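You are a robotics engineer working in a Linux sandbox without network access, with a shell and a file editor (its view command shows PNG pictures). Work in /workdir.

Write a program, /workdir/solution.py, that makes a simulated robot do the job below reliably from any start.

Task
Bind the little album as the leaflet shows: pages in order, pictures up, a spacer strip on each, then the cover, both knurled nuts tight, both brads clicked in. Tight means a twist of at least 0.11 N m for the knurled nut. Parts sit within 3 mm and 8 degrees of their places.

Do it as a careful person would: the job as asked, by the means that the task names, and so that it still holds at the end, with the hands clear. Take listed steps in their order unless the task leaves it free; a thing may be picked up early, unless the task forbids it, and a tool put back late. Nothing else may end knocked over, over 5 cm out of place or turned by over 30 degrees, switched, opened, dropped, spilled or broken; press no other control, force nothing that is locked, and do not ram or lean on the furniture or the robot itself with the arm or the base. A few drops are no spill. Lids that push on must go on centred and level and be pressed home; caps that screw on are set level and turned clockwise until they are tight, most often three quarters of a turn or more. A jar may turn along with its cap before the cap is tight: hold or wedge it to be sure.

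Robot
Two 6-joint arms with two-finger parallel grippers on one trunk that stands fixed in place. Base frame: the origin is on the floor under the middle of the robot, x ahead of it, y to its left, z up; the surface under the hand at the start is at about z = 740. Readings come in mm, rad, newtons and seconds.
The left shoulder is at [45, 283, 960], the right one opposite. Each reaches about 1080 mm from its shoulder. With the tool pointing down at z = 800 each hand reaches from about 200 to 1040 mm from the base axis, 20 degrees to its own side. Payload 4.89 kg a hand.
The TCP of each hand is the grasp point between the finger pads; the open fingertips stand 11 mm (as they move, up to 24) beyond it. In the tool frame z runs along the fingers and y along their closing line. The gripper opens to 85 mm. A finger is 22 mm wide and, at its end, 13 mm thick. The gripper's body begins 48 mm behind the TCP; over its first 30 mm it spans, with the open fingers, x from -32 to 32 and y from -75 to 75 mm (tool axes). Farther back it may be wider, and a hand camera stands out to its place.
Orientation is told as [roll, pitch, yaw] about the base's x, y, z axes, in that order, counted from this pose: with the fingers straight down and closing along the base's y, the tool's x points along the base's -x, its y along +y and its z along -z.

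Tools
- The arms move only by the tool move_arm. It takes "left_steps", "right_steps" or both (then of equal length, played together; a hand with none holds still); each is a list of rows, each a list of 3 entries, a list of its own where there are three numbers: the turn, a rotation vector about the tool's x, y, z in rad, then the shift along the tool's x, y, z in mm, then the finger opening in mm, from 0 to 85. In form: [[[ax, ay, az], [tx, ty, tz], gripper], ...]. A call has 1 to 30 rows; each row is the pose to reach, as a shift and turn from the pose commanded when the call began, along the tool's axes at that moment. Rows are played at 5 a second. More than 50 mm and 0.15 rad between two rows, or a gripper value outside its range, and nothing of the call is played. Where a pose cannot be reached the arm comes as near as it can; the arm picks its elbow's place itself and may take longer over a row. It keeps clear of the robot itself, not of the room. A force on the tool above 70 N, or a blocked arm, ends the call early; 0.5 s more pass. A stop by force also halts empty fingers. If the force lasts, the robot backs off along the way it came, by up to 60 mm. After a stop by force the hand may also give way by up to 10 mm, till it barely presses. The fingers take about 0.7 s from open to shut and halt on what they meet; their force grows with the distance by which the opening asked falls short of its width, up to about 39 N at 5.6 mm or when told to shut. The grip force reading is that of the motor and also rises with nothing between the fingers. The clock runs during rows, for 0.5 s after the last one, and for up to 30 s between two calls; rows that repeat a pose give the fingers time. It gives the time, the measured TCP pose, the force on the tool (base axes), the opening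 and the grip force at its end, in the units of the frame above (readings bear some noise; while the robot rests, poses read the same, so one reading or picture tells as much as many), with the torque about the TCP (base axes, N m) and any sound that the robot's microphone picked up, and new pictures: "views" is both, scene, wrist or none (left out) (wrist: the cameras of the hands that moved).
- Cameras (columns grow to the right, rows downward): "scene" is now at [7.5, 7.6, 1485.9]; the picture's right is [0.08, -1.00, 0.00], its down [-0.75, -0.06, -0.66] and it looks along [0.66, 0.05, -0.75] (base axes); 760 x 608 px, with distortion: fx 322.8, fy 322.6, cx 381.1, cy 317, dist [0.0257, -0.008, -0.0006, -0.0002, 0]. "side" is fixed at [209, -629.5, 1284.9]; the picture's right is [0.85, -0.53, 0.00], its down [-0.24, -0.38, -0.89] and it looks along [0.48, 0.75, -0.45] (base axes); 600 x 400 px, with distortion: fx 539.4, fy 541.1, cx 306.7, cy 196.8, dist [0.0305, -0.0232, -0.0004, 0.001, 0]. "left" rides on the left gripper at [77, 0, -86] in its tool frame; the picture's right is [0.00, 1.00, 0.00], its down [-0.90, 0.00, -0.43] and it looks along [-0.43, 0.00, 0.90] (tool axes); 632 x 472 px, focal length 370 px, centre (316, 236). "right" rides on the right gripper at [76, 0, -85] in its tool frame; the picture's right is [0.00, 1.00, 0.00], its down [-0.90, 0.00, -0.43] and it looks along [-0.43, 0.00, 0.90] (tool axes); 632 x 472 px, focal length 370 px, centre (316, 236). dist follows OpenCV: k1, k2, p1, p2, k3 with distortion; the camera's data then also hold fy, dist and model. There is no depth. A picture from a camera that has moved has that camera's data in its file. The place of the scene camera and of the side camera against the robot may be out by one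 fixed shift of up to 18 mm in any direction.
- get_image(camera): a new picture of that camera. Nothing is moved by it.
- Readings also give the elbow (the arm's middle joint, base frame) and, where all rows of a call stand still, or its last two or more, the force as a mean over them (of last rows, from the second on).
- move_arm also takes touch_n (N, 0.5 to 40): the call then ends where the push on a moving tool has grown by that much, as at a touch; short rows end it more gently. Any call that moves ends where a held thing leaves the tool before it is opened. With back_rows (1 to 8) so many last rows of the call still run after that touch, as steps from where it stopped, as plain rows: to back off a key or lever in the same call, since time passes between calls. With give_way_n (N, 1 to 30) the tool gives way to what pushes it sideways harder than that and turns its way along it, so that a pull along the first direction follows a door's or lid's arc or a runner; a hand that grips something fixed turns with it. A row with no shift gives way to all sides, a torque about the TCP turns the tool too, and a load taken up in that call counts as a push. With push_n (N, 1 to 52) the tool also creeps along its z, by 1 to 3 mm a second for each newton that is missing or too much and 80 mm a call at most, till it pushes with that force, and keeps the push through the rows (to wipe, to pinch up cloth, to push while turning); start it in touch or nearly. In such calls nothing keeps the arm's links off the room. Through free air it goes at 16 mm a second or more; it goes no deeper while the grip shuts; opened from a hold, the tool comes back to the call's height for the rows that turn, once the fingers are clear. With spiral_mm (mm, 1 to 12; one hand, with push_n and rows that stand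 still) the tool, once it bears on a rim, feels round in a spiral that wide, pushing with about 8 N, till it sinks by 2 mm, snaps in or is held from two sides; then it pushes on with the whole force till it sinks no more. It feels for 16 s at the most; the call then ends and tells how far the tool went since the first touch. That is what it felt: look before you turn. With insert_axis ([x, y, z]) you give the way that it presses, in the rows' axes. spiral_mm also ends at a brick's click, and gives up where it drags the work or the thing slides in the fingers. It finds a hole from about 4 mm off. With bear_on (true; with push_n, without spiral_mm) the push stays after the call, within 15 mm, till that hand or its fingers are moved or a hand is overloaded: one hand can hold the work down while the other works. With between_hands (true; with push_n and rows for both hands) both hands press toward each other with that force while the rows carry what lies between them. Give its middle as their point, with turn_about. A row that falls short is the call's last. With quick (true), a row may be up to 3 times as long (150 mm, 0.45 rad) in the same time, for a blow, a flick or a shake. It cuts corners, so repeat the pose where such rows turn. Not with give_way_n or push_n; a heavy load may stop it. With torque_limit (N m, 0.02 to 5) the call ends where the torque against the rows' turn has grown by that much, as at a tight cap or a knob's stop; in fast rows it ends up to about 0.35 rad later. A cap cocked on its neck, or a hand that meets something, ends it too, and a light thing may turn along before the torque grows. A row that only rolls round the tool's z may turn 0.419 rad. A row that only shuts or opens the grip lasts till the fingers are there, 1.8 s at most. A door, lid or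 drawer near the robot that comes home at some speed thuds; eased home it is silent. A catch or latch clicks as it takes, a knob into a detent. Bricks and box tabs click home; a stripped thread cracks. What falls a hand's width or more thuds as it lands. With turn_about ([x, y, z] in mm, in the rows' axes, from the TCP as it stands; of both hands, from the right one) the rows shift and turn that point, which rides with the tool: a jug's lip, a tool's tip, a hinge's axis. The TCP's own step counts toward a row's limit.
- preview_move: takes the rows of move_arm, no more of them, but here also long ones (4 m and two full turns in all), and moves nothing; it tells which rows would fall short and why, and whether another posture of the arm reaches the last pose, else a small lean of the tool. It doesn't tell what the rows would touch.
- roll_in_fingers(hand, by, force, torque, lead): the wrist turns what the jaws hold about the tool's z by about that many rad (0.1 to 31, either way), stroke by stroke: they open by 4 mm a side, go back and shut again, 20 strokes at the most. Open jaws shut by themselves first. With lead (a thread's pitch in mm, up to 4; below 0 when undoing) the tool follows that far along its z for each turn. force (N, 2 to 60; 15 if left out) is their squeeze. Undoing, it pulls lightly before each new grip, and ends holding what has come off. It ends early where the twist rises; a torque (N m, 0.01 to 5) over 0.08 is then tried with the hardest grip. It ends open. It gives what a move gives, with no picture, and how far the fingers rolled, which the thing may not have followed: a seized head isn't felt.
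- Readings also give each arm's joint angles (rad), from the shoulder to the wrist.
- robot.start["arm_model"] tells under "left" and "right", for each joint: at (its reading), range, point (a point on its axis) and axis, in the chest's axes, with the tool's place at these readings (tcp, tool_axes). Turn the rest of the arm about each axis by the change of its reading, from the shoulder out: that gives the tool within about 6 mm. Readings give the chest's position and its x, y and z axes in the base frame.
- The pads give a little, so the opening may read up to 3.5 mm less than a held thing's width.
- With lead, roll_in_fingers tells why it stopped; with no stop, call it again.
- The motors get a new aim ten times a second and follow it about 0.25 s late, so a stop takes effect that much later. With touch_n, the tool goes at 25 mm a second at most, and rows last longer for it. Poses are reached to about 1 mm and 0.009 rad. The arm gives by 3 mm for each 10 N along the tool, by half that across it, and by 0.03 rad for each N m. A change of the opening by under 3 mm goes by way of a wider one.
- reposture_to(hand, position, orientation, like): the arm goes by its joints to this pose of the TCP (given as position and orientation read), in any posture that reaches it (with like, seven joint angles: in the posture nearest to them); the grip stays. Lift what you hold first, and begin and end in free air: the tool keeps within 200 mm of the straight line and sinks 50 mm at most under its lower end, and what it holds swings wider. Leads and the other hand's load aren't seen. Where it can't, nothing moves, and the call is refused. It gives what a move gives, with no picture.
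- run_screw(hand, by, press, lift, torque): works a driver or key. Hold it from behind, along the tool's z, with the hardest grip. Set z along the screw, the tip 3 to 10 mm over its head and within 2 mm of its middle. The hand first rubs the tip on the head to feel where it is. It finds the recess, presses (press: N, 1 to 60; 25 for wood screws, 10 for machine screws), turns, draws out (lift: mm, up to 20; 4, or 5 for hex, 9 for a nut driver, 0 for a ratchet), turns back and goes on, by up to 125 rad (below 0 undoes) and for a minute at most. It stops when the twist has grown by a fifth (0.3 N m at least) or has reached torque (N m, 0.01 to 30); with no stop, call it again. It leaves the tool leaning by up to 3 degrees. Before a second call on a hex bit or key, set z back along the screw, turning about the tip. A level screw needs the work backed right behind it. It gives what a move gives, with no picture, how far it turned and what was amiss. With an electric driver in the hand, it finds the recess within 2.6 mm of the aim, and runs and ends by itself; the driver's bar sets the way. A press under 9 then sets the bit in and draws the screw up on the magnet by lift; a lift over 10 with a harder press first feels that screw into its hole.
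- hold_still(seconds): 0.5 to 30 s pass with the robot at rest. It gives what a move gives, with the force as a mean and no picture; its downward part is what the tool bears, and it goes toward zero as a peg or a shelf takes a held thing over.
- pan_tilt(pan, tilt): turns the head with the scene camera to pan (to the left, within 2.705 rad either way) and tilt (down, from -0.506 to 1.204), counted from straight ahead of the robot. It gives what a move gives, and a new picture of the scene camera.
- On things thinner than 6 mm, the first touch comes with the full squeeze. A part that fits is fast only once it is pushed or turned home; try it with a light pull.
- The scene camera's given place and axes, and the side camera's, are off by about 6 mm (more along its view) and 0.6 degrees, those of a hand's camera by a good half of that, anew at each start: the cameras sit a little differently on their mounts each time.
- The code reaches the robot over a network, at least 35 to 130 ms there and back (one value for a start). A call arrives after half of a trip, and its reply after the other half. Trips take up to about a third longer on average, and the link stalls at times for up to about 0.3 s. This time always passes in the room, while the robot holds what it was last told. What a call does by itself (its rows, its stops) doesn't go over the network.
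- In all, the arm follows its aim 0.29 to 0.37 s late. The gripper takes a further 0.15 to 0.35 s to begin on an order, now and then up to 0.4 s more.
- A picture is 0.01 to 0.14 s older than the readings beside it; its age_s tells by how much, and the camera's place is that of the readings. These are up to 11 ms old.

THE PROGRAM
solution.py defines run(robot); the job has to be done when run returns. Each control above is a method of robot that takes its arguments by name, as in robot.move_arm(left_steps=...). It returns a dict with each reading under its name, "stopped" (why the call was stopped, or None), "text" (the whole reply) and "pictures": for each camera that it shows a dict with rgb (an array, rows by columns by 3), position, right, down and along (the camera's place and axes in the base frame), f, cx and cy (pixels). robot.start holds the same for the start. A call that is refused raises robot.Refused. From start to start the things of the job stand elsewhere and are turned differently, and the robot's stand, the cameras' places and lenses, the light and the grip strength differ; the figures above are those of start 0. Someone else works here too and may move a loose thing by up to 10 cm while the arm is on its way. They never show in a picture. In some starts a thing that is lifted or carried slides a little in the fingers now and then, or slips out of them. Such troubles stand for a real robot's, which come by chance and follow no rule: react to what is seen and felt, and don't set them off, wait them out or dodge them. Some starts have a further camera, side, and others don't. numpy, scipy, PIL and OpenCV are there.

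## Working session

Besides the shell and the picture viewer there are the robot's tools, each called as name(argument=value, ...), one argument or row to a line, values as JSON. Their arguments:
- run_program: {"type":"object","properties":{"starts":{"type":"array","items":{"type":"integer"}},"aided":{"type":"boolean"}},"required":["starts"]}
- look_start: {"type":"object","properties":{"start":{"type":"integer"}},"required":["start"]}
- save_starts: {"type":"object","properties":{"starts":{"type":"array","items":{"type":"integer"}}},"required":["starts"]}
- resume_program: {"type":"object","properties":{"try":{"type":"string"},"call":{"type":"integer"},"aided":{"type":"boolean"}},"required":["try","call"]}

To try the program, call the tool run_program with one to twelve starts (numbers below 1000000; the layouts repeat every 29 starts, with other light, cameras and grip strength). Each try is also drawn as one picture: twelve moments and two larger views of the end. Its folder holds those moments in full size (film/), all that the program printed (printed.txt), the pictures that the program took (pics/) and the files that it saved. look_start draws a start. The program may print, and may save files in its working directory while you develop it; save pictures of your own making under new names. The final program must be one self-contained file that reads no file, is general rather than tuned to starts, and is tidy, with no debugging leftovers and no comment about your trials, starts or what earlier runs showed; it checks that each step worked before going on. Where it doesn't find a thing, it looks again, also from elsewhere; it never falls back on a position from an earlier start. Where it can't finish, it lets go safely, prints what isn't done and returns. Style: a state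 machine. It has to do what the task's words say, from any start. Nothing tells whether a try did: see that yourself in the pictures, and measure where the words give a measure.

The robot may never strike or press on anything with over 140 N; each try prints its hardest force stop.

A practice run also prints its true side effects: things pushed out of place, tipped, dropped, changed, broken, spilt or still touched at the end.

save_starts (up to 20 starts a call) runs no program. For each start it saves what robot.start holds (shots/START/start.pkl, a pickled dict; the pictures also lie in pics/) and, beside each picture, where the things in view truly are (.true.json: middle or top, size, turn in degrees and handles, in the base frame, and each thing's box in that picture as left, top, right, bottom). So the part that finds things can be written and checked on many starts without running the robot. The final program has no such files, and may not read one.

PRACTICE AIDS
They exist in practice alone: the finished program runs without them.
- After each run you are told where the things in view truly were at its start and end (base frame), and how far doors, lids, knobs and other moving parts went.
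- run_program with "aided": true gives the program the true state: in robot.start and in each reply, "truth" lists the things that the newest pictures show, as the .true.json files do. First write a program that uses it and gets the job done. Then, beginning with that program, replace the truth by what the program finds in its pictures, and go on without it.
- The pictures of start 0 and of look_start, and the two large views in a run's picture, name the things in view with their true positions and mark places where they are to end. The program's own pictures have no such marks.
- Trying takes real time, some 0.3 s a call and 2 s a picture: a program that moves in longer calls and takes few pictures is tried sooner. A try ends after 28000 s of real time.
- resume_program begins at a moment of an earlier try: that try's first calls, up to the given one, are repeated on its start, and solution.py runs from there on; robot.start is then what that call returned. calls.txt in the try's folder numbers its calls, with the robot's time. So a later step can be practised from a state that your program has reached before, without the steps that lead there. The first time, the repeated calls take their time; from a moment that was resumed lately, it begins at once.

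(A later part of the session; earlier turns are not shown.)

```bash
cd /workdir; cat src/p1_geometry.py src/p2_models.py
```

```text
import enum
import itertools
import math
from dataclasses import dataclass

import cv2
import numpy as np
from scipy import ndimage
from scipy.optimize import least_squares
from scipy.spatial.transform import Rotation

# ---------------------------------------------------------------------------
# Geometry: poses are 4 x 4 matrices, lengths are mm, angles are rad.
# ---------------------------------------------------------------------------

UP = np.array([0.0, 0.0, 1.0])
DOWN_AXES = np.diag([-1.0, 1.0, -1.0])
inv = np.linalg.inv
norm = np.linalg.norm


def pose(position=(0, 0, 0), axes=np.eye(3)):
    result = np.eye(4)
    result[:3, :3], result[:3, 3] = axes, position
    return result


def turn(vector):
    return cv2.Rodrigues(np.array(vector, float))[0]


def turn_vector(axes):
    return Rotation.from_matrix(axes[:3, :3]).as_rotvec()


def spin(angle):
    return turn([0, 0, angle])


def nudge(six):
    """A small motion: a shift in mm, then a turn in hundredths of a radian."""
    return pose(six[:3], turn(np.asarray(six[3:6]) / 100))


def shifted(frame, shift):
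    return pose(frame[:3, 3] + shift, frame[:3, :3])


def at_height(frame, z):
    return shifted(frame, UP * (z - frame[2, 3]))


def flipped(frame):
    return frame @ pose(axes=DOWN_AXES)


def apply(frame, points):
    return np.asarray(points, float) @ frame[:3, :3].T + frame[:3, 3]


def unit(vector):
    return np.asarray(vector, float) / max(norm(vector), 1e-9)


def wrap(angle, period=2 * math.pi):
    return (angle + period / 2) % period - period / 2


def tilt(frame):
    return math.acos(np.clip(frame[2, 2], -1, 1))


def swing(start, end):
    """The shortest turn, as a vector, that takes one direction to another."""
    axis = np.cross(start, end)
    return unit(axis) * math.atan2(norm(axis), np.dot(start, end))


def heading(frame):
    """How far a frame is turned about its z once that is swung upright."""
    level = turn(swing(frame[:3, 2], UP)) @ frame[:3, :3]
    return math.atan2(level[1, 0], level[0, 0])


def hand_axes(yaw, lean_x=0.0, lean_y=0.0):
    return turn([lean_x, lean_y, 0]) @ spin(yaw) @ DOWN_AXES


def hand_angles(frame):
    """The inverse of hand_axes."""
    axes = frame[:3, :3] @ DOWN_AXES
    return np.array([heading(axes), *swing(UP, axes[:, 2])[:2]])


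def corners(xs, ys, zs):
    return np.array(list(itertools.product(xs, ys, zs)), float)


# ---------------------------------------------------------------------------
# The kit. Places are in the board's frame: the origin is under the middle of
# the back cover, on the felt; x points to the leaflet and y to the pages.
# ---------------------------------------------------------------------------

TABLE_HEIGHT, BOARD_THICKNESS = 740.0, 9.0
BOARD_X, BOARD_Y = (-205.0, 125.0), (-360.0, 360.0)
TABLE_FRONT, TABLE_RIGHT = -235.0, -505.0
POSTS, POST_TOP = ((20.0, -36.0), (20.0, 36.0)), 58.0
BRAD_HOLES = ((-14.0, -41.0), (-14.0, 41.0))
BACK_COVER_TOP, LAYER, COVER_TOP = 5.5, 7.0, 46.0
THREAD_START, THREAD_PITCH = 51.3, 0.8
RAIL_TOP = 9.0
PAGE_RESTS = {"red page": (-32, 295), "yellow page": (-135, 152), "blue page": (71, 152),
              "green page": (-135, 295), "purple page": (-32, 152), "front cover": (71, 295)}

# Boxes are (x, y, size in x, size in y, bottom, top).
PEGS = [(x, y, 18, 8, 0, 9) for x in (-150, -92, -34, 24, 82) for y in (-106, -198)]
BLOCK = (-80, -286, 24, 80, 0, 12)
JIG = ([(side * 33.85, 0, 9.8, 131.5, 0, 4.7) for side in (-1, 1)]
       + [(0, side * 60.85, 77.5, 9.8, 0, 4.7) for side in (-1, 1)])
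RAILS = [(x, y + side * 45, 42, 8, 0, RAIL_TOP) for x, y in PAGE_RESTS.values() for side in (-1, 1)]
BOARD_RIM = ([(x, 0, 0.1, 720, -BOARD_THICKNESS, 0) for x in BOARD_X]
             + [(-40, y, 330, 0.1, -BOARD_THICKNESS, 0) for y in BOARD_Y])
WOODWORK = PEGS + [BLOCK] + JIG + RAILS + BOARD_RIM
BACK_COVER = (0, 0, 57, 111, 0, BACK_COVER_TOP)
POST_BOXES = [(x, y, 5, 5, 0, POST_TOP) for x, y in POSTS]

# Tints are (log red / green, log green / blue), less the felt's.
WOOD, BRASS, TEAL = (0.14, 0.28), (0.2, 0.73), (-0.38, -0.22)
PINK, YELLOW, ORANGE = (0.4, -0.22), (0.12, 0.82), (0.55, 0.75)


def box_corners(box, margin=0.0):
    x, y, size_x, size_y, bottom, top = box
    half_x, half_y = size_x / 2 + margin, size_y / 2 + margin
    return corners((x - half_x, x + half_x), (y - half_y, y + half_y), (bottom, top))


def box_sides(box):
    x, y, size_x, size_y, bottom, top = box
    return ([(x + side * size_x / 2, y, 0.1, size_y, bottom, top) for side in (-1, 1)]
            + [(x, y + side * size_y / 2, size_x, 0.1, bottom, top) for side in (-1, 1)])


def circle(x, y, radius, heights, count=12):
    angles = np.arange(count) * 2 * math.pi / count
    return np.array([[x + radius * math.cos(a), y + radius * math.sin(a), z] for z in heights for a in angles])


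def plate(size_x, size_y, radius, heights, x=0.0):
    """The corners of a plate with rounded corners."""
    reach_x, reach_y = size_x / 2 - radius, size_y / 2 - radius
    return np.vstack([circle(x + sx * reach_x, sy * reach_y, radius, heights) for sx in (-1, 1) for sy in (-1, 1)])


def two_sides(xs, ys, bottom, top):
    return corners(xs, ys, np.linspace(bottom, top, 3))


@dataclass(eq=False)
class Handle:
    """Where the fingers may take a part."""
    skin: np.ndarray        # points that the pads may touch
    spare: float            # how far over the lowest of them the fingertips stay
    axis: int = 0           # the axis of a flat part along which the fingers shut
    raised: bool = False    # whether it stands on the part's face, so that the fingertips cannot pass it


@dataclass(eq=False)
class Kind:
    """A sort of part. Its frame is in the middle of its body, with z up and y along it."""
    name: str
    family: str
    tints: tuple        # one for each colour of the model
    solids: list        # (corners of a convex piece, index of its tint)
    marks: list         # corners of each hole or picture in the top face
    handles: list
    rest: float         # the frame's height over what the part stands on

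    @property
    def flat(self):
        return self.family in ("page", "strip")

    @property
    def top(self):
        return max(piece[:, 2].max() for piece, _ in self.solids)

    @property
    def skin(self):
        return self.handles[0].skin

    @property
    def points(self):
        return np.vstack([self.skin] + [piece for piece, _ in self.solids])


def long_sides(width, thickness):
    return Handle(two_sides((-width / 2, width / 2), np.arange(-54, 54.1, 2), -thickness / 2, thickness / 2), spare=-2.0)


def page_kind(name, tint, thickness, picture, handles=()):
    top = thickness / 2
    holes = [circle(x, y, 3.2, [top]) for x, y in POSTS]
    return Kind(name, "page", (tint,), [(plate(56, 110, 5, (-top, top)), 0)], holes + [picture],
                [long_sides(56, thickness), *handles], rest=top)


PHOTO = plate(30, 80, 0.1, [5.3], x=-8.5)
PHOTO_HANDLES = [Handle(two_sides((-23.5, 6.5), np.arange(-40, 40.1, 2), 1.6, 5.3), spare=0.2, raised=True),
                 Handle(two_sides(np.arange(-23.5, 6.6, 2), (-40, 40), 1.6, 5.3), spare=0.2, axis=1, raised=True)]
PAGES = [page_kind(name, tint, 3.2, PHOTO, PHOTO_HANDLES) for name, tint in (
    ("red page", (0.75, -0.02)), ("yellow page", YELLOW), ("blue page", (-0.35, -0.52)),
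    ("green page", (-0.4, 0.43)), ("purple page", (0.26, -0.57)))]
YELLOW_PAGE = PAGES[1]
COVER = page_kind("front cover", TEAL, 5.6, plate(24, 56, 0.1, [3], x=-11))
STRIP = Kind("spacer strip", "strip", (WOOD,), [(plate(16, 110, 3, (-2, 2)), 0)],
             [circle(0, y, 3.2, [2]) for _, y in POSTS], [long_sides(16, 4)], rest=2.0)
# The nut is drawn wider at the top, since its bright face spreads in a picture and its dark foot fades.
NUT = Kind("knurled nut", "nut", (BRASS,), [(np.vstack([circle(0, 0, 12.7, [6], 24), circle(0, 0, 11.1, [-6], 24)]), 0)],
           [circle(0, 0, 2.75, [6.2])], [Handle(circle(0, 0, 11.2, np.linspace(-6, 6, 7), 36), spare=3.0)], rest=6.0)
PETAL_AXES = circle(0, 0, 6.7, [0], 6)[:, [1, 0]]
PETALS = [np.vstack([circle(x, y, 3.5, [-5]), circle(x, y, 4, [3.7]), circle(x, y, 2.6, [5.2])]) for x, y in PETAL_AXES]
BRAD_EYE = np.vstack([circle(0, 0, 3.55, [5.3]), circle(0, 0, 2, [6])])
BRAD_PIN = np.vstack([circle(0, 0, 1.8, (-5, -8.5)), circle(0, 0, 1, [-10])])
BRAD_SKIN = np.vstack([circle(x, y, 3.7, np.linspace(-5, 4, 5)) for x, y in PETAL_AXES] + [BRAD_EYE])
# The middle of the brad's underside shimmers between its two tints; it is drawn in a third colour that stands for either.
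BRAD = Kind("daisy brad", "brad", (PINK, YELLOW),
            [(petal, 0) for petal in PETALS] + [(BRAD_EYE, 1), (BRAD_PIN, 1), (circle(0, 0, 7.2, [-5]), 2)], [],
            [Handle(BRAD_SKIN, spare=2.0)], rest=10.0)

LEAFLET_STEPS = [kind for page in PAGES for kind in (page, STRIP)] + [COVER, NUT, NUT, BRAD, BRAD]


def tip_reach(opening):
    """How far the fingertips stand beyond the TCP."""
    return float(np.interp(opening, [0, 8, 16, 23, 30, 40, 56, 70, 85],
                           [24.2, 24.3, 24.3, 24.0, 23.4, 22.4, 19.8, 16.0, 10.8]))


def finger_solids(opening):
    """The fingers and their links as convex pieces in the tool's frame."""
    half, tip, solids = opening / 2, tip_reach(opening), []
    for side in (-1, 1):
        solids.append(np.vstack([corners((-11.2, 11.2), (side * half, side * (half + 8)), (tip, tip - 38)),
                                 corners((-11.2, 11.2), [side * (half + 14)], (tip - 12, tip - 38))]))
        solids.append(np.vstack([corners((-14, 14), (side * (half + 6), side * (half + 28)), (tip - 30, tip - 45)),
                                 corners((-19.5, 19.5), (side * (half / 2 + 4), side * (0.6 * half + 48)), (-48, -36))]))
    return solids


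HAND_BODY = np.vstack([corners((-32, 0, 32), (-70, -35, 0, 35, 70), (-48, -78)), corners((50, 102), (-26, 26), (-62, -110)),
                       circle(0, 0, 48, (-110, -160)), circle(0, 0, 70, (-200, -280))])


def hand_points(opening, shut_to=None):
    """Points on the underside of the hand, with the way that the fingertips sweep as they shut."""
    half, tip, along = opening / 2, tip_reach(opening), np.linspace(-11, 11, 7)
    points = [corners(along, half + np.array([0, 4, 8, 11.8]), [tip]), corners(along, [half + 14], [tip - 14]),
              corners((-11, 11), (half, half + 12), (tip - 7, tip - 14, tip - 22)),
              corners((-14, 0, 14), (half + 18, half + 26), [tip - 32]), corners((-20, 0, 20), [0.6 * half + 48], [-36]),
              corners((-19.5, -15, 15, 19.5), (half + 2, half + 8, half + 14), [tip - 38])]
    if shut_to is not None:
        for width in np.linspace(shut_to + 1.5, opening, 3):
            points.append(corners(along, (width / 2, width / 2 + 11), [tip_reach(width)]))
    points = np.vstack(points)
    return np.vstack([points, points * [1, -1, 1], HAND_BODY])


class Bench:
    """What stands on the table: the board with its fittings, the album so far and loose things."""

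    ORIGIN, SHAPE = np.array([-330.0, -640.0]), (750, 1160)
    LOOSE_HEIGHT = 15.0

    def __init__(self):
        self.placed = []
        x, y = np.meshgrid(*(np.arange(n) + o for n, o in zip(self.SHAPE, self.ORIGIN)), indexing="ij")
        on_board = (abs(x - np.mean(BOARD_X)) < np.ptp(BOARD_X) / 2 + 0.5) & (abs(y) < BOARD_Y[1] + 0.5)
        self.floor = np.where(on_board, 0.0, np.where(y < TABLE_RIGHT - 10, 10.0, -BOARD_THICKNESS))
        self.cells = np.dstack([x, y, self.floor]).astype(np.float32)
        self.leaflet = np.where(abs(y - 10) < 205, np.clip((x - 152) / 0.49, 0, 266) - BOARD_THICKNESS, -99.0)
        self.near_leaflet = np.where(abs(y - 28) < 245, np.clip((x - 138) / 0.49, 0, 270) - BOARD_THICKNESS, -99.0)
        self.loose = np.zeros(self.SHAPE, bool)
        self.refresh()

    def boxes(self, only=None):
        """The parts that are in place, or only those of one kind, as boxes."""
        boxes = []
        for kind, place in self.placed:
            if only in (None, kind):
                points = apply(place, np.vstack([kind.skin] + kind.marks))
                low, high = points.min(0), points.max(0)
                boxes.append((*(low + high)[:2] / 2, *(high - low + 2 * (not kind.flat))[:2], low[2], high[2]))
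        return boxes

    def album(self):
        """The album so far, as one box."""
        return (*BACK_COVER[:5], max([BACK_COVER_TOP] + [place[2, 3] + kind.rest for kind, place in self.placed if kind.flat]))

    def off_album(self, point):
        """The level way from the album's outline to a point that is lower than its top; zero for other points."""
        low, high = box_corners(self.album())[[0, -1]]
        return (point - np.clip(point, low, high))[:2] * (point[2] < high[2])

    def album_may_hide(self, point, eye):
        way = self.off_album(point)
        return way.any() and (way * self.off_album(eye * [1, 1, 0]) <= 0).all()

    def fixtures(self):
        return WOODWORK + [BACK_COVER] + POST_BOXES + self.boxes()

    def lookalikes(self, kind):
        """Fixed things that have the colour of this kind of part or may stand in front of it."""
        if kind is STRIP:
            return POST_BOXES + WOODWORK + [side for box in self.boxes(STRIP) for side in box_sides(box)[1:]]
        if kind is NUT:
            return POST_BOXES + self.boxes(NUT) + [side for box in self.boxes(YELLOW_PAGE) for side in box_sides(box)]
        return POST_BOXES + self.boxes(kind)

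    def seats(self, kind):
        """The poses in which the next part of this kind sits in the album."""
        layer = BACK_COVER_TOP + LAYER * len(self.boxes(STRIP))
        if kind is STRIP:
            return [pose([POSTS[0][0], 0, layer + LAYER - kind.rest], spin(yaw)) for yaw in (0, math.pi)]
        if kind.flat:
            return [pose([0, 0, layer + kind.rest])]
        spots, height = (POSTS, COVER_TOP + 6) if kind is NUT else (BRAD_HOLES, COVER_TOP + 5)
        return [pose([*spot, height], spin(k * math.pi / 3)) for spot in spots for k in range(6)
                if all(norm(place[:2, 3] - spot) > 5 for _, place in self.placed)]

    def refresh(self):
        """Rebuilds the height maps: of what is certain, of all that may be in the way, and of that with room around it."""
        self.fixed = np.maximum(self.floor, self.leaflet)
        for box in self.fixtures():
            (i0, j0, _), (i1, j1, _) = np.round(box_corners(box, 0.3)[[0, -1]] - [*self.ORIGIN, 0]).astype(int)
            patch = self.fixed[i0:i1 + 1, j0:j1 + 1]
            np.maximum(patch, box[5], out=patch)
        self.cautious = np.maximum(np.maximum(self.fixed, self.near_leaflet), self.floor + self.LOOSE_HEIGHT * self.loose)
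        self.roomy = cv2.dilate(np.maximum(self.cautious, self.LOOSE_HEIGHT).astype(np.float32), np.ones((41, 41)))

    def lookup(self, grid, points):
        index = np.round(np.asarray(points)[..., :2] - self.ORIGIN).astype(int)
        return grid[np.clip(index[..., 0], 0, self.SHAPE[0] - 1), np.clip(index[..., 1], 0, self.SHAPE[1] - 1)]

    def clearances(self, grid, frame, points):
        placed = apply(frame, points)
        return placed[:, 2] - self.lookup(grid, placed)

    def safe_height(self, frame, points):
        """The lowest height at which a frame can travel here with these points."""
        return frame[2, 3] + 8 - self.clearances(self.roomy, frame, points).min()

    def support(self, kind, place):
        """The height of what a part would stand on if it lay level at this place."""
        half_x, half_y = (kind.skin.max(axis=0)[:2] - 1.5) if kind.flat else (6, 6) if kind is NUT else (0, 0)
        sole = corners(np.linspace(-half_x, half_x, 5), np.linspace(-half_y, half_y, 25), [0])
        return float(self.lookup(self.fixed, apply(pose(place[:3, 3], spin(heading(place))), sole)).max())

    def has_room_for(self, kind, place):
        """Whether a part can be in this pose without being sunk in something."""
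        return np.percentile(self.clearances(self.fixed, place, kind.skin), 35) > -7

    def window(self, centre, radius):
        low, high = (np.clip(np.round(centre[:2] - self.ORIGIN + r), 0, self.SHAPE).astype(int) for r in (-radius, radius))
        return slice(low[0], high[0]), slice(low[1], high[1])

    def note_loose(self, views, centre, radius, but=None):
        """Marks as taken the spots where no view shows bare felt or table. but is a (kind, pose) to leave out."""
        window = self.window(centre, radius)
        points = self.cells[window] + np.float32([0, 0, 2.5])
        bare, foreign = np.zeros((2, *points.shape[:2]), bool)
        for view in views:
            known = view.cover([box_corners(box, 1.2) for box in self.fixtures()], grow=1)
            plain = norm(view.tints - np.float32([-0.02, -0.03]), axis=2) < 0.13
            if but:
                plain |= view.cover([apply(but[1], piece) for piece, _ in but[0].solids], grow=4)
            state = view.sample(np.where(view.free & plain, 1, 2 * (view.free & ~known)).astype(np.uint8), points)
            bare |= state == 1
            foreign |= state == 2
        if but:
            x, y, _ = np.moveaxis(abs(apply(inv(but[1]), points + UP * (but[1][2, 3] - 2.5))), 2, 0)
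            half_x, half_y, _ = but[0].skin.max(axis=0)
            bare |= ~foreign & (x < half_x + 6) & (y < half_y + 6)
        taken = cv2.morphologyEx((foreign & ~bare).astype(np.uint8), cv2.MORPH_OPEN, np.ones((3, 3))) > 0
        self.loose[window] = np.where(bare | foreign, taken, self.loose[window])
        self.refresh()

    @staticmethod
    def may_hold_parts(x, y):
        """Whether a spot is on the table and not behind the leaflet's foot."""
        return (x > TABLE_FRONT - 15) & (y > TABLE_RIGHT) & (y < 480) & (x < np.where(abs(y - 28) < 245, 157, 250))
```

```bash
cd /workdir; cat src/p3_vision.py
```

```text
# ---------------------------------------------------------------------------
# Seeing
# ---------------------------------------------------------------------------

def log_tints(image):
    logs = np.log(image.astype(np.float32) + 4)
    return logs[..., :2] - logs[..., 1:]


def likeness(tints, tint):
    """From 0 to 1: how much of a pixel is of this tint rather than grey."""
    size = norm(tint)
    along = tints @ np.float32(tint) / size ** 2
    across = abs(tints @ np.float32([tint[1], -tint[0]])) / size
    most = 1.8 if tint == WOOD else 3.0
    return (np.clip((along - 0.44) / 0.2, 0, 1) * np.clip((most - along) / 0.2, 0, 1)
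            * np.clip((0.18 - across) / 0.05, 0, 1)).astype(np.float32)


def board_from_scene(picture):
    """Where the coloured pages on their rests put the board, and how many pages agree."""
    step, z = 4.0, TABLE_HEIGHT + BOARD_THICKNESS
    xs, ys = np.arange(250, 1250, step), np.arange(-500, 800, step)
    points = corners(xs, ys, [z + RAIL_TOP]) - picture["position"]
    axes = np.array([picture["right"], picture["down"], picture["along"]])
    lens = np.array([[picture["f"], 0, picture["cx"]], [0, picture.get("fy", picture["f"]), picture["cy"]], [0, 0, 1]])
    rays = points @ axes.T
    rays[:, 2] = np.maximum(rays[:, 2], 0.5 * norm(rays[:, :2], axis=1))
    pixels = cv2.projectPoints(rays, np.zeros(3), np.zeros(3), lens, np.array(picture.get("dist", np.zeros(5))))[0]
    image = cv2.remap(picture["rgb"], pixels.reshape(len(xs), len(ys), 2).astype(np.float32), None, cv2.INTER_LINEAR)
    tints = log_tints(image)
    tints -= np.median(tints[image.min(axis=2) > 40], axis=0)
    shares = [np.minimum(cv2.blur(likeness(tints, kind.tints[0]), (28, 14)) / 0.5, 1.3) for kind in PAGES + [COVER]]
    best = (-1.0, None)
    for yaw in sorted(np.arange(-0.3, 0.31, 0.05), key=abs):
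        offsets = [np.round(spin(yaw)[:2, :2] @ rest / step).astype(int) for rest in PAGE_RESTS.values()]
        votes = sum(np.roll(share, -offset, axis=(0, 1)) for share, offset in zip(shares, offsets))
        votes = cv2.GaussianBlur(votes, (0, 0), 1.5)
        i, j = np.unravel_index(votes.argmax(), votes.shape)
        if votes[i, j] > best[0] + 0.15:
            best = (float(votes[i, j]), pose([xs[i], ys[j], z], spin(yaw)))
    return best


class View:
    """A hand camera's picture, with its place and with what the fingers leave free."""

    def __init__(self, arm):
        picture = arm.reply["pictures"][arm.side]
        self.arm, self.focal = arm, picture["f"]
        self.middle = np.array([picture["cx"], picture["cy"]]) - 0.5
        self.image = cv2.GaussianBlur(picture["rgb"].astype(np.float32), (0, 0), 0.6)
        self.hand_in_base = pose(arm.reply[arm.side + "_position"], camera_axes(picture) @ arm.stated_eye[:3, :3].T)
        self.width = arm.width
        self.update()

    def update(self):
        """Takes over the arm's present calibration."""
        self.hand = inv(self.arm.board) @ self.hand_in_base
        self.camera = self.hand @ self.arm.eye
        self.tints = log_tints(self.image) - self.arm.felt
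        self.free = ~self.cover([apply(self.hand, piece) for piece in finger_solids(self.width)], grow=2)
        self.free[-75:, :50] = self.free[-75:, -50:] = False
        self.evidences = {}

    def project(self, points, camera=None):
        camera = self.camera if camera is None else camera
        rays = (np.asarray(points) - camera[:3, 3]) @ camera[:3, :3]
        return rays[..., :2] / np.maximum(rays[..., 2:], 5.0) * self.focal + self.middle

    def sample(self, image, points):
        """An image's values at a grid of points; 0 outside it."""
        mode = cv2.INTER_NEAREST if image.dtype == np.uint8 else cv2.INTER_LINEAR
        return cv2.remap(image, self.project(points).astype(np.float32), None, mode)

    def cover(self, solids, grow=0):
        """The pixels that these convex pieces cover."""
        mask = np.zeros(self.image.shape[:2], np.uint8)
        for piece in solids:
            cv2.fillConvexPoly(mask, cv2.convexHull(np.round(self.project(piece)).astype(np.int32)), 1)
        return cv2.dilate(mask, np.ones((2 * grow + 1,) * 2, np.uint8)) > 0

    def evidence(self, kind, bench):
        """For each of a kind's tints where it shows, and how much each pixel counts."""
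        if kind not in self.evidences:
            layers = np.dstack([likeness(self.tints, tint) for tint in kind.tints])
            hidden = self.cover([box_corners(box, 0.8) for box in bench.lookalikes(kind)], grow=1)
            body = layers[..., 0]
            if kind is NUT:
                glare = (self.image[..., 1] > 215) & (self.tints[..., 0] < 0.08)
                body[glare & (self.tints[..., 1] > 0.15)] = 1
                hidden |= glare & (self.tints[..., 1] > 0.02) & (body < 0.5)
            if kind is BRAD:
                layers[..., 1] = np.maximum(layers[..., 1], likeness(self.tints, ORANGE))
                amid = cv2.morphologyEx(body, cv2.MORPH_CLOSE, cv2.getStructuringElement(cv2.MORPH_ELLIPSE, (41, 41)))
                body[:] = np.maximum(body, amid * (norm(self.tints, axis=2) > 0.25) - layers[..., 1])
            if kind in (NUT, STRIP):
                light = self.image[..., 0] * body
                around = cv2.morphologyEx(light, cv2.MORPH_CLOSE, cv2.getStructuringElement(cv2.MORPH_ELLIPSE, (25, 25)))
                body *= np.clip((self.image[..., 0] / (around + 1) - 0.6) / 0.2, 0, 1)
            self.evidences[kind] = layers, (self.free * ~hidden).astype(np.float32)
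        return self.evidences[kind]


def camera_axes(picture):
    return Rotation.from_matrix(np.c_[picture["right"], picture["down"], picture["along"]]).as_matrix()


def top_edges(x, y, size_x, size_y, z, outward=1):
    """Points along a level rectangle, each with the direction that leads off the wood."""
    rows = []
    for axis, half, other in ((0, size_x / 2, size_y / 2), (1, size_y / 2, size_x / 2)):
        for side, offset in itertools.product((-1, 1), np.linspace(2.5 - other, other - 2.5, max(2, round(other / 1.8)))):
            row = np.array([x, y, z, 0, 0, 0], float)
            row[[axis, 1 - axis, 3 + axis]] += side * half, offset, side * outward
            rows.append(row)
    return np.array(rows)


BOARD_EDGES = np.vstack([top_edges(0, 0, 77.5, 131.5, 4.7), top_edges(0, 0, 57.9, 111.9, 4.7, -1)]
                        + [top_edges(x, y, size_x - 0.2, size_y - 0.2, top) for x, y, size_x, size_y, _, top in PEGS + [BLOCK]])


def find_edges(view, camera, free, reach):
    """Looks for the woodwork's top edges within reach pixels of where they should show."""
    points, outward = BOARD_EDGES[:, :3], BOARD_EDGES[:, 3:]
    pixels = view.project(points, camera)
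    along = view.project(points + 0.3 * np.cross(UP, outward), camera) - pixels
    normals = np.c_[along[:, 1], -along[:, 0]] / (norm(along, axis=1)[:, None] + 1e-9)
    normals *= np.sign(((view.project(points + 0.3 * outward, camera) - pixels) * normals).sum(1))[:, None]
    steps = np.arange(-reach - 2.5, reach + 2.6, 0.5)
    line = (pixels[:, None] + normals[:, None] * steps[None, :, None]).astype(np.float32)
    seen = cv2.remap(free.astype(np.uint8), line, None, cv2.INTER_NEAREST).all(axis=1)
    profile = cv2.remap(view.image, line, None, cv2.INTER_LINEAR)
    wood = cv2.remap(likeness(view.tints, WOOD), line, None, cv2.INTER_LINEAR)[:, :-8]
    light = profile.sum(axis=2)
    drop = (light[:, 3:-5] - light[:, 5:-3]) / math.sqrt(3)
    peak = (drop >= np.roll(drop, 1, axis=1)) & (drop > np.roll(drop, -1, axis=1))
    bright = (light[:, :-8] / (light.max(axis=1, keepdims=True) + 1)) ** 4
    merit = peak * drop * wood * bright / (1 + (steps[4:-4] / (1.5 * reach)) ** 2)
    rows, best = np.arange(len(points)), np.clip(merit.argmax(axis=1), 1, merit.shape[1] - 2)
    before, at, after = (drop[rows, best + k] for k in (-1, 0, 1))
    offset = steps[4:-4][best] + 0.25 * np.clip((before - after) / np.minimum(before - 2 * at + after, -1e-6), -1, 1)
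    found = seen & (merit[rows, best] > 3)
    return points[found], (pixels + normals * offset[:, None])[found], normals[found]


def board_shift(four):
    return nudge([*four[:3], 0, 0, four[3]])


def fit_board(views, bench, spread, reaches):
    """Fits the camera's mount (6 numbers) and the board's place (4) to the woodwork's edges.

    spread tells how far each number may be off. Returns the numbers, how many edges fit and their share."""
    def cameras(x):
        return [inv(board_shift(x[6:])) @ view.camera @ nudge(x[:6]) for view in views]

    def misses(x):
        return np.concatenate([((view.project(points, camera) - pixels) * normals).sum(1)
                               for view, camera, (points, pixels, normals) in zip(views, cameras(x), edges)])

    free = [view.free & ~view.cover([box_corners(box) for box in bench.boxes()]) for view in views]
    x = np.zeros(10)
    for reach in reaches:
        edges = [find_edges(view, camera, mask, reach) for view, camera, mask in zip(views, cameras(x), free)]
        scaled = least_squares(lambda s: np.r_[misses(s * spread), 0.3 * s], x / spread, loss="soft_l1" if reach > 4 else "cauchy",
                               f_scale=max(0.3, reach / 8), x_scale=1 / np.maximum(spread, 0.1), max_nfev=15).x
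        x = scaled * spread
    good = abs(misses(x)) < 0.7
    return x, int(good.sum()), good.mean() if len(good) else 0.0


def best_match(maps, templates):
    """For each cell the best score of any template on any map, and which map and template gave it."""
    scores = np.array([[cv2.filter2D(values, -1, template, borderType=cv2.BORDER_REPLICATE) for template in templates]
                       for values in maps]).reshape(-1, *maps[0].shape)
    return scores.max(axis=0), np.divmod(scores.argmax(axis=0), len(templates))


def jig_from_view(view):
    """The shift of the board that lays the jig and the pegs on the wood in a view."""
    step, xs, ys = 1.5, np.arange(-240, 240.1, 1.5), np.arange(-300, 300.1, 1.5)
    grid = corners(xs, ys, [5]).reshape(len(xs), len(ys), 3)
    wood = view.sample(likeness(view.tints, WOOD) * view.free, grid).astype(np.float32)
    teal = view.sample(likeness(view.tints, TEAL) * view.free, grid).astype(np.float32)
    yaws, local = np.arange(-0.15, 0.151, 0.025), corners(*[np.arange(-84, 84.1, step)] * 2, [0]).reshape(113, 113, 3)
    templates = []
    for yaw in yaws:
        x, y, _ = np.moveaxis(abs(local @ spin(yaw)), 2, 0)
        inside, rim = (x < 28) & (y < 55), (x > 29) & (x < 38.5) & (y < 65.5) | (y > 56) & (y < 65.5) & (x < 38.5)
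        templates.append(np.float32(rim / rim.sum() - inside / inside.sum()) / 2)
    score, (_, which) = best_match([wood - teal], templates)
    i, j = np.unravel_index(score.argmax(), score.shape)
    return float(score[i, j]), pose([xs[i], ys[j], 0], spin(yaws[which[i, j]]))


def footprint_template(kind, yaw, step):
    """Weights that add up a kind's tint over its footprint and take off what lies around it."""
    reach = step * math.ceil((70 if kind.flat else 22) / step)
    axis = np.arange(-reach, reach + 0.1, step)
    x, y, _ = np.moveaxis(corners(axis, axis, [0]).reshape(len(axis), len(axis), 3) @ spin(yaw), 2, 0)
    if kind is STRIP:
        inside, around = (abs(x) < 5.5) & (abs(y) < 53), (abs(x) > 12) & (abs(x) < 18) & (abs(y) < 53) | (abs(x) < 6) & (abs(y) > 58)
    elif kind.flat:
        inside = (abs(x) < 27) & (abs(y) < 54) & ((x > 12) | (abs(y) > 44))
        around = (abs(x) < 36) & (abs(y) < 63) & ((abs(x) > 31) | (abs(y) > 58)) | (abs(x + 8) < 12) & (abs(y) < 30)
    else:
        inside, around = np.hypot(x, y) < 9, abs(np.hypot(x, y) - 19) < 3
    return np.float32(inside / inside.sum() - (0.4 if kind.flat else 0.8) * around / around.sum())


def spot(kind, views, bench, centre, radius, heights):
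    """Likely poses of parts of a kind at one of these heights, the best first, as (score, pose)."""
    step = 2.0 if kind.flat else 1.5
    cells = bench.cells[bench.window(centre, radius)]
    xs, ys = (np.arange(cells[0, 0, k], cells[-1, -1, k], step) for k in (0, 1))
    grid = corners(xs, ys, [0]).reshape(len(xs), len(ys), 3)
    allowed, album = bench.may_hold_parts(grid[..., 0], grid[..., 1]), bench.album()

    def mosaic(z):
        total, weights = np.full(grid.shape[:2], 0.3e-4), np.full(grid.shape[:2], 1e-4)
        for view in views:
            layers, weight = view.evidence(kind, bench)
            shown = layers[..., 0]
            if kind is BRAD:
                shown = np.minimum(layers.sum(axis=2), cv2.morphologyEx(shown, cv2.MORPH_CLOSE, np.ones((35, 35))))
            nearness = (300 / norm(grid - view.camera[:3, 3], axis=2)) ** 8
            total += nearness * view.sample(shown * weight, grid + UP * z)
            weights += nearness * view.sample(weight, grid + UP * z)
        return np.float32(total / weights) * ((z > album[5] - 5) | (abs(grid[..., :2]) > np.divide(album[2:4], 2)).any(axis=2))

    maps = [mosaic(z) for z in heights]
    yaws = np.arange(0, math.pi * (1 if kind is STRIP else 2), math.pi / 30 if kind is STRIP else math.pi / 18) if kind.flat else [0.0]
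    score, (which_map, which_yaw) = best_match(maps, [footprint_template(kind, yaw, step) for yaw in yaws])
    score[~allowed] = 0
    found = []
    while score.max() > 0.42 and len(found) < 10:
        i, j = np.unravel_index(score.argmax(), score.shape)
        place = pose([xs[i], ys[j], heights[which_map[i, j]]], spin(yaws[which_yaw[i, j]]))
        found.append((float(score[i, j]), place))
        x, y, _ = np.moveaxis(abs(apply(inv(place), grid)), 2, 0)
        score[(x < (18 if kind is STRIP else 60)) & (y < 85) if kind.flat else np.hypot(x, y) < 21] = 0
    return found


class Matcher:
    """Draws a part's model into some views and moves it until it covers the part's tints."""

    FINE = 3

    def __init__(self, kind, views, bench, near, room=12):
        self.kind, self.patches = kind, []
        self.pieces = [piece for piece, _ in kind.solids] + kind.marks
        self.points, self.splits = np.vstack(self.pieces), np.cumsum([len(piece) for piece in self.pieces])[:-1]
        self.middles = np.array([piece.mean(axis=0) for piece, _ in kind.solids])
        for view in views:
            layers, weight = view.evidence(kind, bench)
            if bench.album_may_hide(near[:3, 3], view.camera[:3, 3]):
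                weight = weight * ~view.cover([box_corners(bench.album(), 0.5)])
            pixels = view.project(apply(near, self.points))
            margin = room * view.focal / norm(near[:3, 3] - view.camera[:3, 3])
            (u0, v0), (u1, v1) = (np.clip(np.round(edge), 0, weight.shape[::-1]).astype(int)
                                  for edge in (pixels.min(axis=0) - margin, pixels.max(axis=0) + margin))
            if u1 - u0 > 15 and v1 - v0 > 15:
                self.patches.append((view, np.array([u0, v0]), layers[v0:v1, u0:u1], weight[v0:v1, u0:u1, None]))

    def draw(self, place, view, corner, layers):
        if self.kind is NUT and place[2, 2] < 0:
            place = flipped(place)
        pixels = (view.project(apply(place, self.points)) - corner + 0.5) * self.FINE - 0.5
        hulls = [cv2.convexHull(piece) for piece in np.split(np.round(pixels * 16).astype(np.int32), self.splits)]
        eye = apply(inv(place), view.camera[:3, 3])
        height, width = layers.shape[:2]
        canvas = np.zeros((height * self.FINE, width * self.FINE, 3 if self.kind is BRAD else 1), np.uint8)
        for k in np.argsort(-norm(self.middles - eye, axis=1)):
            cv2.fillConvexPoly(canvas, hulls[k], (255 * np.eye(3)[self.kind.solids[k][1]]).tolist(), shift=4)
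        if eye[2] > 0:
            for hull in hulls[len(self.middles):]:
                cv2.fillConvexPoly(canvas, hull, 0, shift=4)
        drawn = np.atleast_3d(cv2.resize(canvas, (width, height), interpolation=cv2.INTER_AREA)) * np.float32(1 / 255)
        if self.kind is BRAD:
            return drawn[..., :2] + drawn[..., 2:] * np.dstack([1 - layers[..., 1], layers[..., 1]])
        return drawn

    def misses(self, place, blur):
        """The blurred difference between drawing and pictures, thinned out to match the blur."""
        skip = max(1, int(blur))
        parts = [cv2.GaussianBlur((self.draw(place, view, corner, layers) - layers) * weight, (0, 0), blur)
                 for view, corner, layers, weight in self.patches]
        return np.concatenate([part[::skip, ::skip].ravel() for part in parts] + [[0.0]]) * skip

    def cost(self, place, blur=1.0):
        return float(np.square(self.misses(place, blur)).sum())

    def refine(self, place, spread, blurs=(4, 2, 1), axes=None):
        """Gauss-Newton. spread tells how far each of the six numbers of a nudge, in these axes, may go."""
        pivot = pose(place[:3, 3], place[:3, :3] if axes is None else axes)
        spread = np.asarray(spread, float)
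        moving, x = np.flatnonzero(spread), np.zeros(6)
        probes = np.array([0.4, 0.4, 0.6, 1, 3, 1] if self.kind.flat else [0.4, 0.4, 0.6, 5, 5, 5])

        def moved(six):
            return pivot @ nudge(six) @ inv(pivot) @ place

        def total(six, residual):
            return residual @ residual + np.square(six[moving] / spread[moving]).sum()

        for blur in blurs:
            residual = self.misses(moved(x), blur)
            for _ in range(5):
                slopes = np.array([(self.misses(moved(x + np.eye(6)[k] * probes[k]), blur) - residual) / probes[k] for k in moving])
                stiffness = np.diag(1 / spread[moving] ** 2)
                change = np.zeros(6)
                change[moving] = -np.linalg.solve(slopes @ slopes.T + stiffness, slopes @ residual + stiffness @ x[moving])
                trials = [(x + share * change, self.misses(moved(x + share * change), blur)) for share in (0.5, 1, 2)]
                best = min(trials, key=lambda trial: total(*trial))
                gain = total(x, residual) - total(*best)
                if gain > 0:
                    x, residual = best
                if gain < 0.004 * total(x, residual):
                    break
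        return moved(x)

    def agreement(self, place, unseen=0.0):
        """The share of the model that shows its tints, in the worst view that sees enough of it; unseen if none does."""
        shares = []
        for view, corner, layers, weight in self.patches:
            drawn = self.draw(place, view, corner, layers).sum(axis=2, keepdims=True)
            if (drawn * weight).sum() > 0.3 * drawn.sum() + 30:
                shares.append((drawn * weight * np.minimum(layers.sum(axis=2, keepdims=True), 1)).sum() / (drawn * weight).sum())
        return float(min(shares, default=unseen))


def attitudes(kind, place):
    """Poses to start from: the ways that a part may lie."""
    if kind.flat:
        turns = [(0.25, 0, 0), (0.6, 0, 0), (0, 0.8, 0)] + [(0, 0.35, 0)] * (kind is not STRIP)
        return [place] + [place @ pose(axes=turn(side * np.array(vector))) for vector in turns for side in (-1, 1)]
    leans = [(0.0, 0.0)] + [(lean, k * 2 * math.pi / count) for lean, count in ((0.55, 8), (1.05, 10), (1.57, 12)) for k in range(count)]
    if kind is BRAD:
        leans += [(math.pi - lean, way) for lean, way in leans if lean < 1.5]
    spins = np.arange(3) * math.pi / 9 if kind is BRAD else [0.0]
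    return [pose(place[:3, 3], spin(way) @ turn([lean, 0, 0]) @ spin(twist)) for lean, way in leans for twist in spins]


def levelled(place, z):
    return pose([*place[:2, 3], z], spin(heading(place)))


@dataclass
class Sighting:
    """A part as it was seen: its pose, whether it lies level, and how well the model fits."""
    place: np.ndarray
    level: bool
    agreement: float


def shows_collar(views, place):
    """Whether a nut's upper face bears the collar of its underside, whose wall shows as a dark arc."""
    darkness = []
    for view in views:
        eye = apply(inv(place), view.camera[:3, 3])
        rays = math.atan2(eye[1], eye[0]) + np.linspace(-0.7, 0.7, 9)
        grid = np.array([[[r * math.cos(ray), r * math.sin(ray), 5.0] for r in np.arange(2, 11.1, 0.25)] for ray in rays])
        light = view.sample(view.image[..., 0], apply(place, grid))
        dip = 1 - (light + 1) / (cv2.morphologyEx(light, cv2.MORPH_CLOSE, np.ones((1, 15))) + 1)
        darkness.append(np.median(dip[:, 8:-8].max(axis=1)))
    return max(darkness) > 0.2


def shows_pin(views, place):
    """Whether a brad's upper face bears the pin, which is darker than its surroundings, while the eye is brighter."""
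    middle = apply(place, [circle(0, 0, radius, [6.0], 24) for radius in (0.6, 1.2, 1.8)])
    around = apply(place, [circle(0, 0, radius, [5.0], 24) for radius in (4.8, 5.5, 6.2)])
    return np.mean([np.percentile(view.sample(view.image[..., 1], middle), 30)
                    / (np.median(view.sample(view.image[..., 1], around)) + 1) for view in views]) < 1


def faces_mixed_up(kind, views, place, top):
    """Whether a fitted pose has a part's underside where its top is."""
    face_down = place[2, 2] < 0
    if kind.flat:
        return kind is STRIP and face_down
    if abs(place[2, 2]) < 0.45:
        return kind is NUT and place[:3, 2] @ top < 0
    return face_down != (shows_collar if kind is NUT else shows_pin)(views, flipped(place) if face_down else place)


def fit_part(kind, views, bench, rough, top=UP):
    """The pose of the part near a rough one, from views that show it from different sides.

    top is the way that the top of a nut is believed to face, should it stand on its rim."""
    matcher = Matcher(kind, views, bench, rough)
    spread = [10, 10, 10, 30, 60, 20] if kind.flat else [10, 10, 10, 60, 60, 0 if kind is NUT else 60]
    starts = sorted(attitudes(kind, rough), key=lambda place: matcher.cost(place, 2))[:5]
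    fits = [matcher.refine(place, spread, (4, 2)) for place in starts + [rough]]
    place = matcher.refine(min(fits, key=matcher.cost), spread, (1,))
    if faces_mixed_up(kind, views, place, top):
        place = matcher.refine(flipped(place), spread, (2, 1)) if kind is BRAD else flipped(place)
    inverted = place[2, 2] < 0
    upright = flipped(place) if inverted else place
    height = bench.support(kind, place) + (kind.top if inverted else kind.rest)
    pitched = kind.flat and abs(place[2, 1]) > 0.035
    level = abs(height - place[2, 3]) < 3 + inverted and not pitched and tilt(upright) < (0.45 if kind is STRIP or inverted else 0.22)
    if level:
        place = levelled(upright, height)
        place = matcher.refine(flipped(place) if inverted else place, [5, 5, 0, 0, 0, spread[5]], (1,))
    return Sighting(place, level, matcher.agreement(place) * bench.has_room_for(kind, place))


def spot_leaning(kind, views, bench, centre):
    """The rough pose of a page or strip in any attitude: it is where the rays through its tint cross. None if they do not."""
    across, heights = np.arange(-96, 97, 3), np.arange(-6, 85, 3)
    grid = corners(centre[0] + across, centre[1] + across, heights).reshape(-1, len(heights), 3)
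    shown = bench.may_hold_parts(grid[..., 0], grid[..., 1]) * 1.0
    for view in views:
        layers, weight = view.evidence(kind, bench)
        shown *= view.sample(layers[..., 0] * weight, grid)
    lumps = ndimage.label(shown.reshape(len(across), len(across), -1) > 0.5, np.ones((3, 3, 3)))[0].ravel()
    middles = [grid.reshape(-1, 3)[lumps == k].mean(axis=0) for k in np.flatnonzero(np.bincount(lumps) > 200) if k]
    if not middles:
        return None
    middle = min(middles, key=lambda point: norm((point - centre)[:2]))
    matcher = Matcher(kind, views, bench, pose(middle), room=50)
    turns = [(0.4, 0, 0), (0.8, 0, 0), (1.15, 0, 0)] + [(0, 0.6, 0), (0, 1.1, 0)] * (kind is not STRIP)
    starts = [pose(middle, spin(yaw) @ turn(side * np.array(vector))) for vector in turns for side in (-1, 1)
              for yaw in np.arange(18) * math.pi / (18 if kind is STRIP else 9)]
    starts.sort(key=lambda place: matcher.cost(place, 4))
    return min((matcher.refine(place, [20, 20, 20, 40, 40, 40], (8, 4)) for place in starts[:6]), key=matcher.cost)


def sight(kind, views, bench, centre, top, least_score):
    """The part of a kind that close views show nearest to a spot, or None."""
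    def distance(place):
        return norm((place[:3, 3] - centre)[:2])

    highest = min(bench.fixed[bench.window(centre, 50)].max(), POST_TOP) if abs(centre[0]) < 90 else RAIL_TOP
    found = spot(kind, views, bench, centre, 170, kind.rest + np.arange(-BOARD_THICKNESS, max(highest, RAIL_TOP) + 1, 9))
    found = [place for score, place in found if score > least_score]
    sighting = fit_part(kind, views, bench, min(found, key=distance), top) if found else None
    doubtful = sighting is None or sighting.agreement < 0.85
    if kind.flat and (doubtful or distance(sighting.place) > 50):
        rough = spot_leaning(kind, views, bench, centre)
        leaning = None if rough is None else fit_part(kind, views, bench, rough)
        if leaning and leaning.agreement > 0.85 and (doubtful or distance(leaning.place) < distance(sighting.place)):
            return leaning
    return sighting
```

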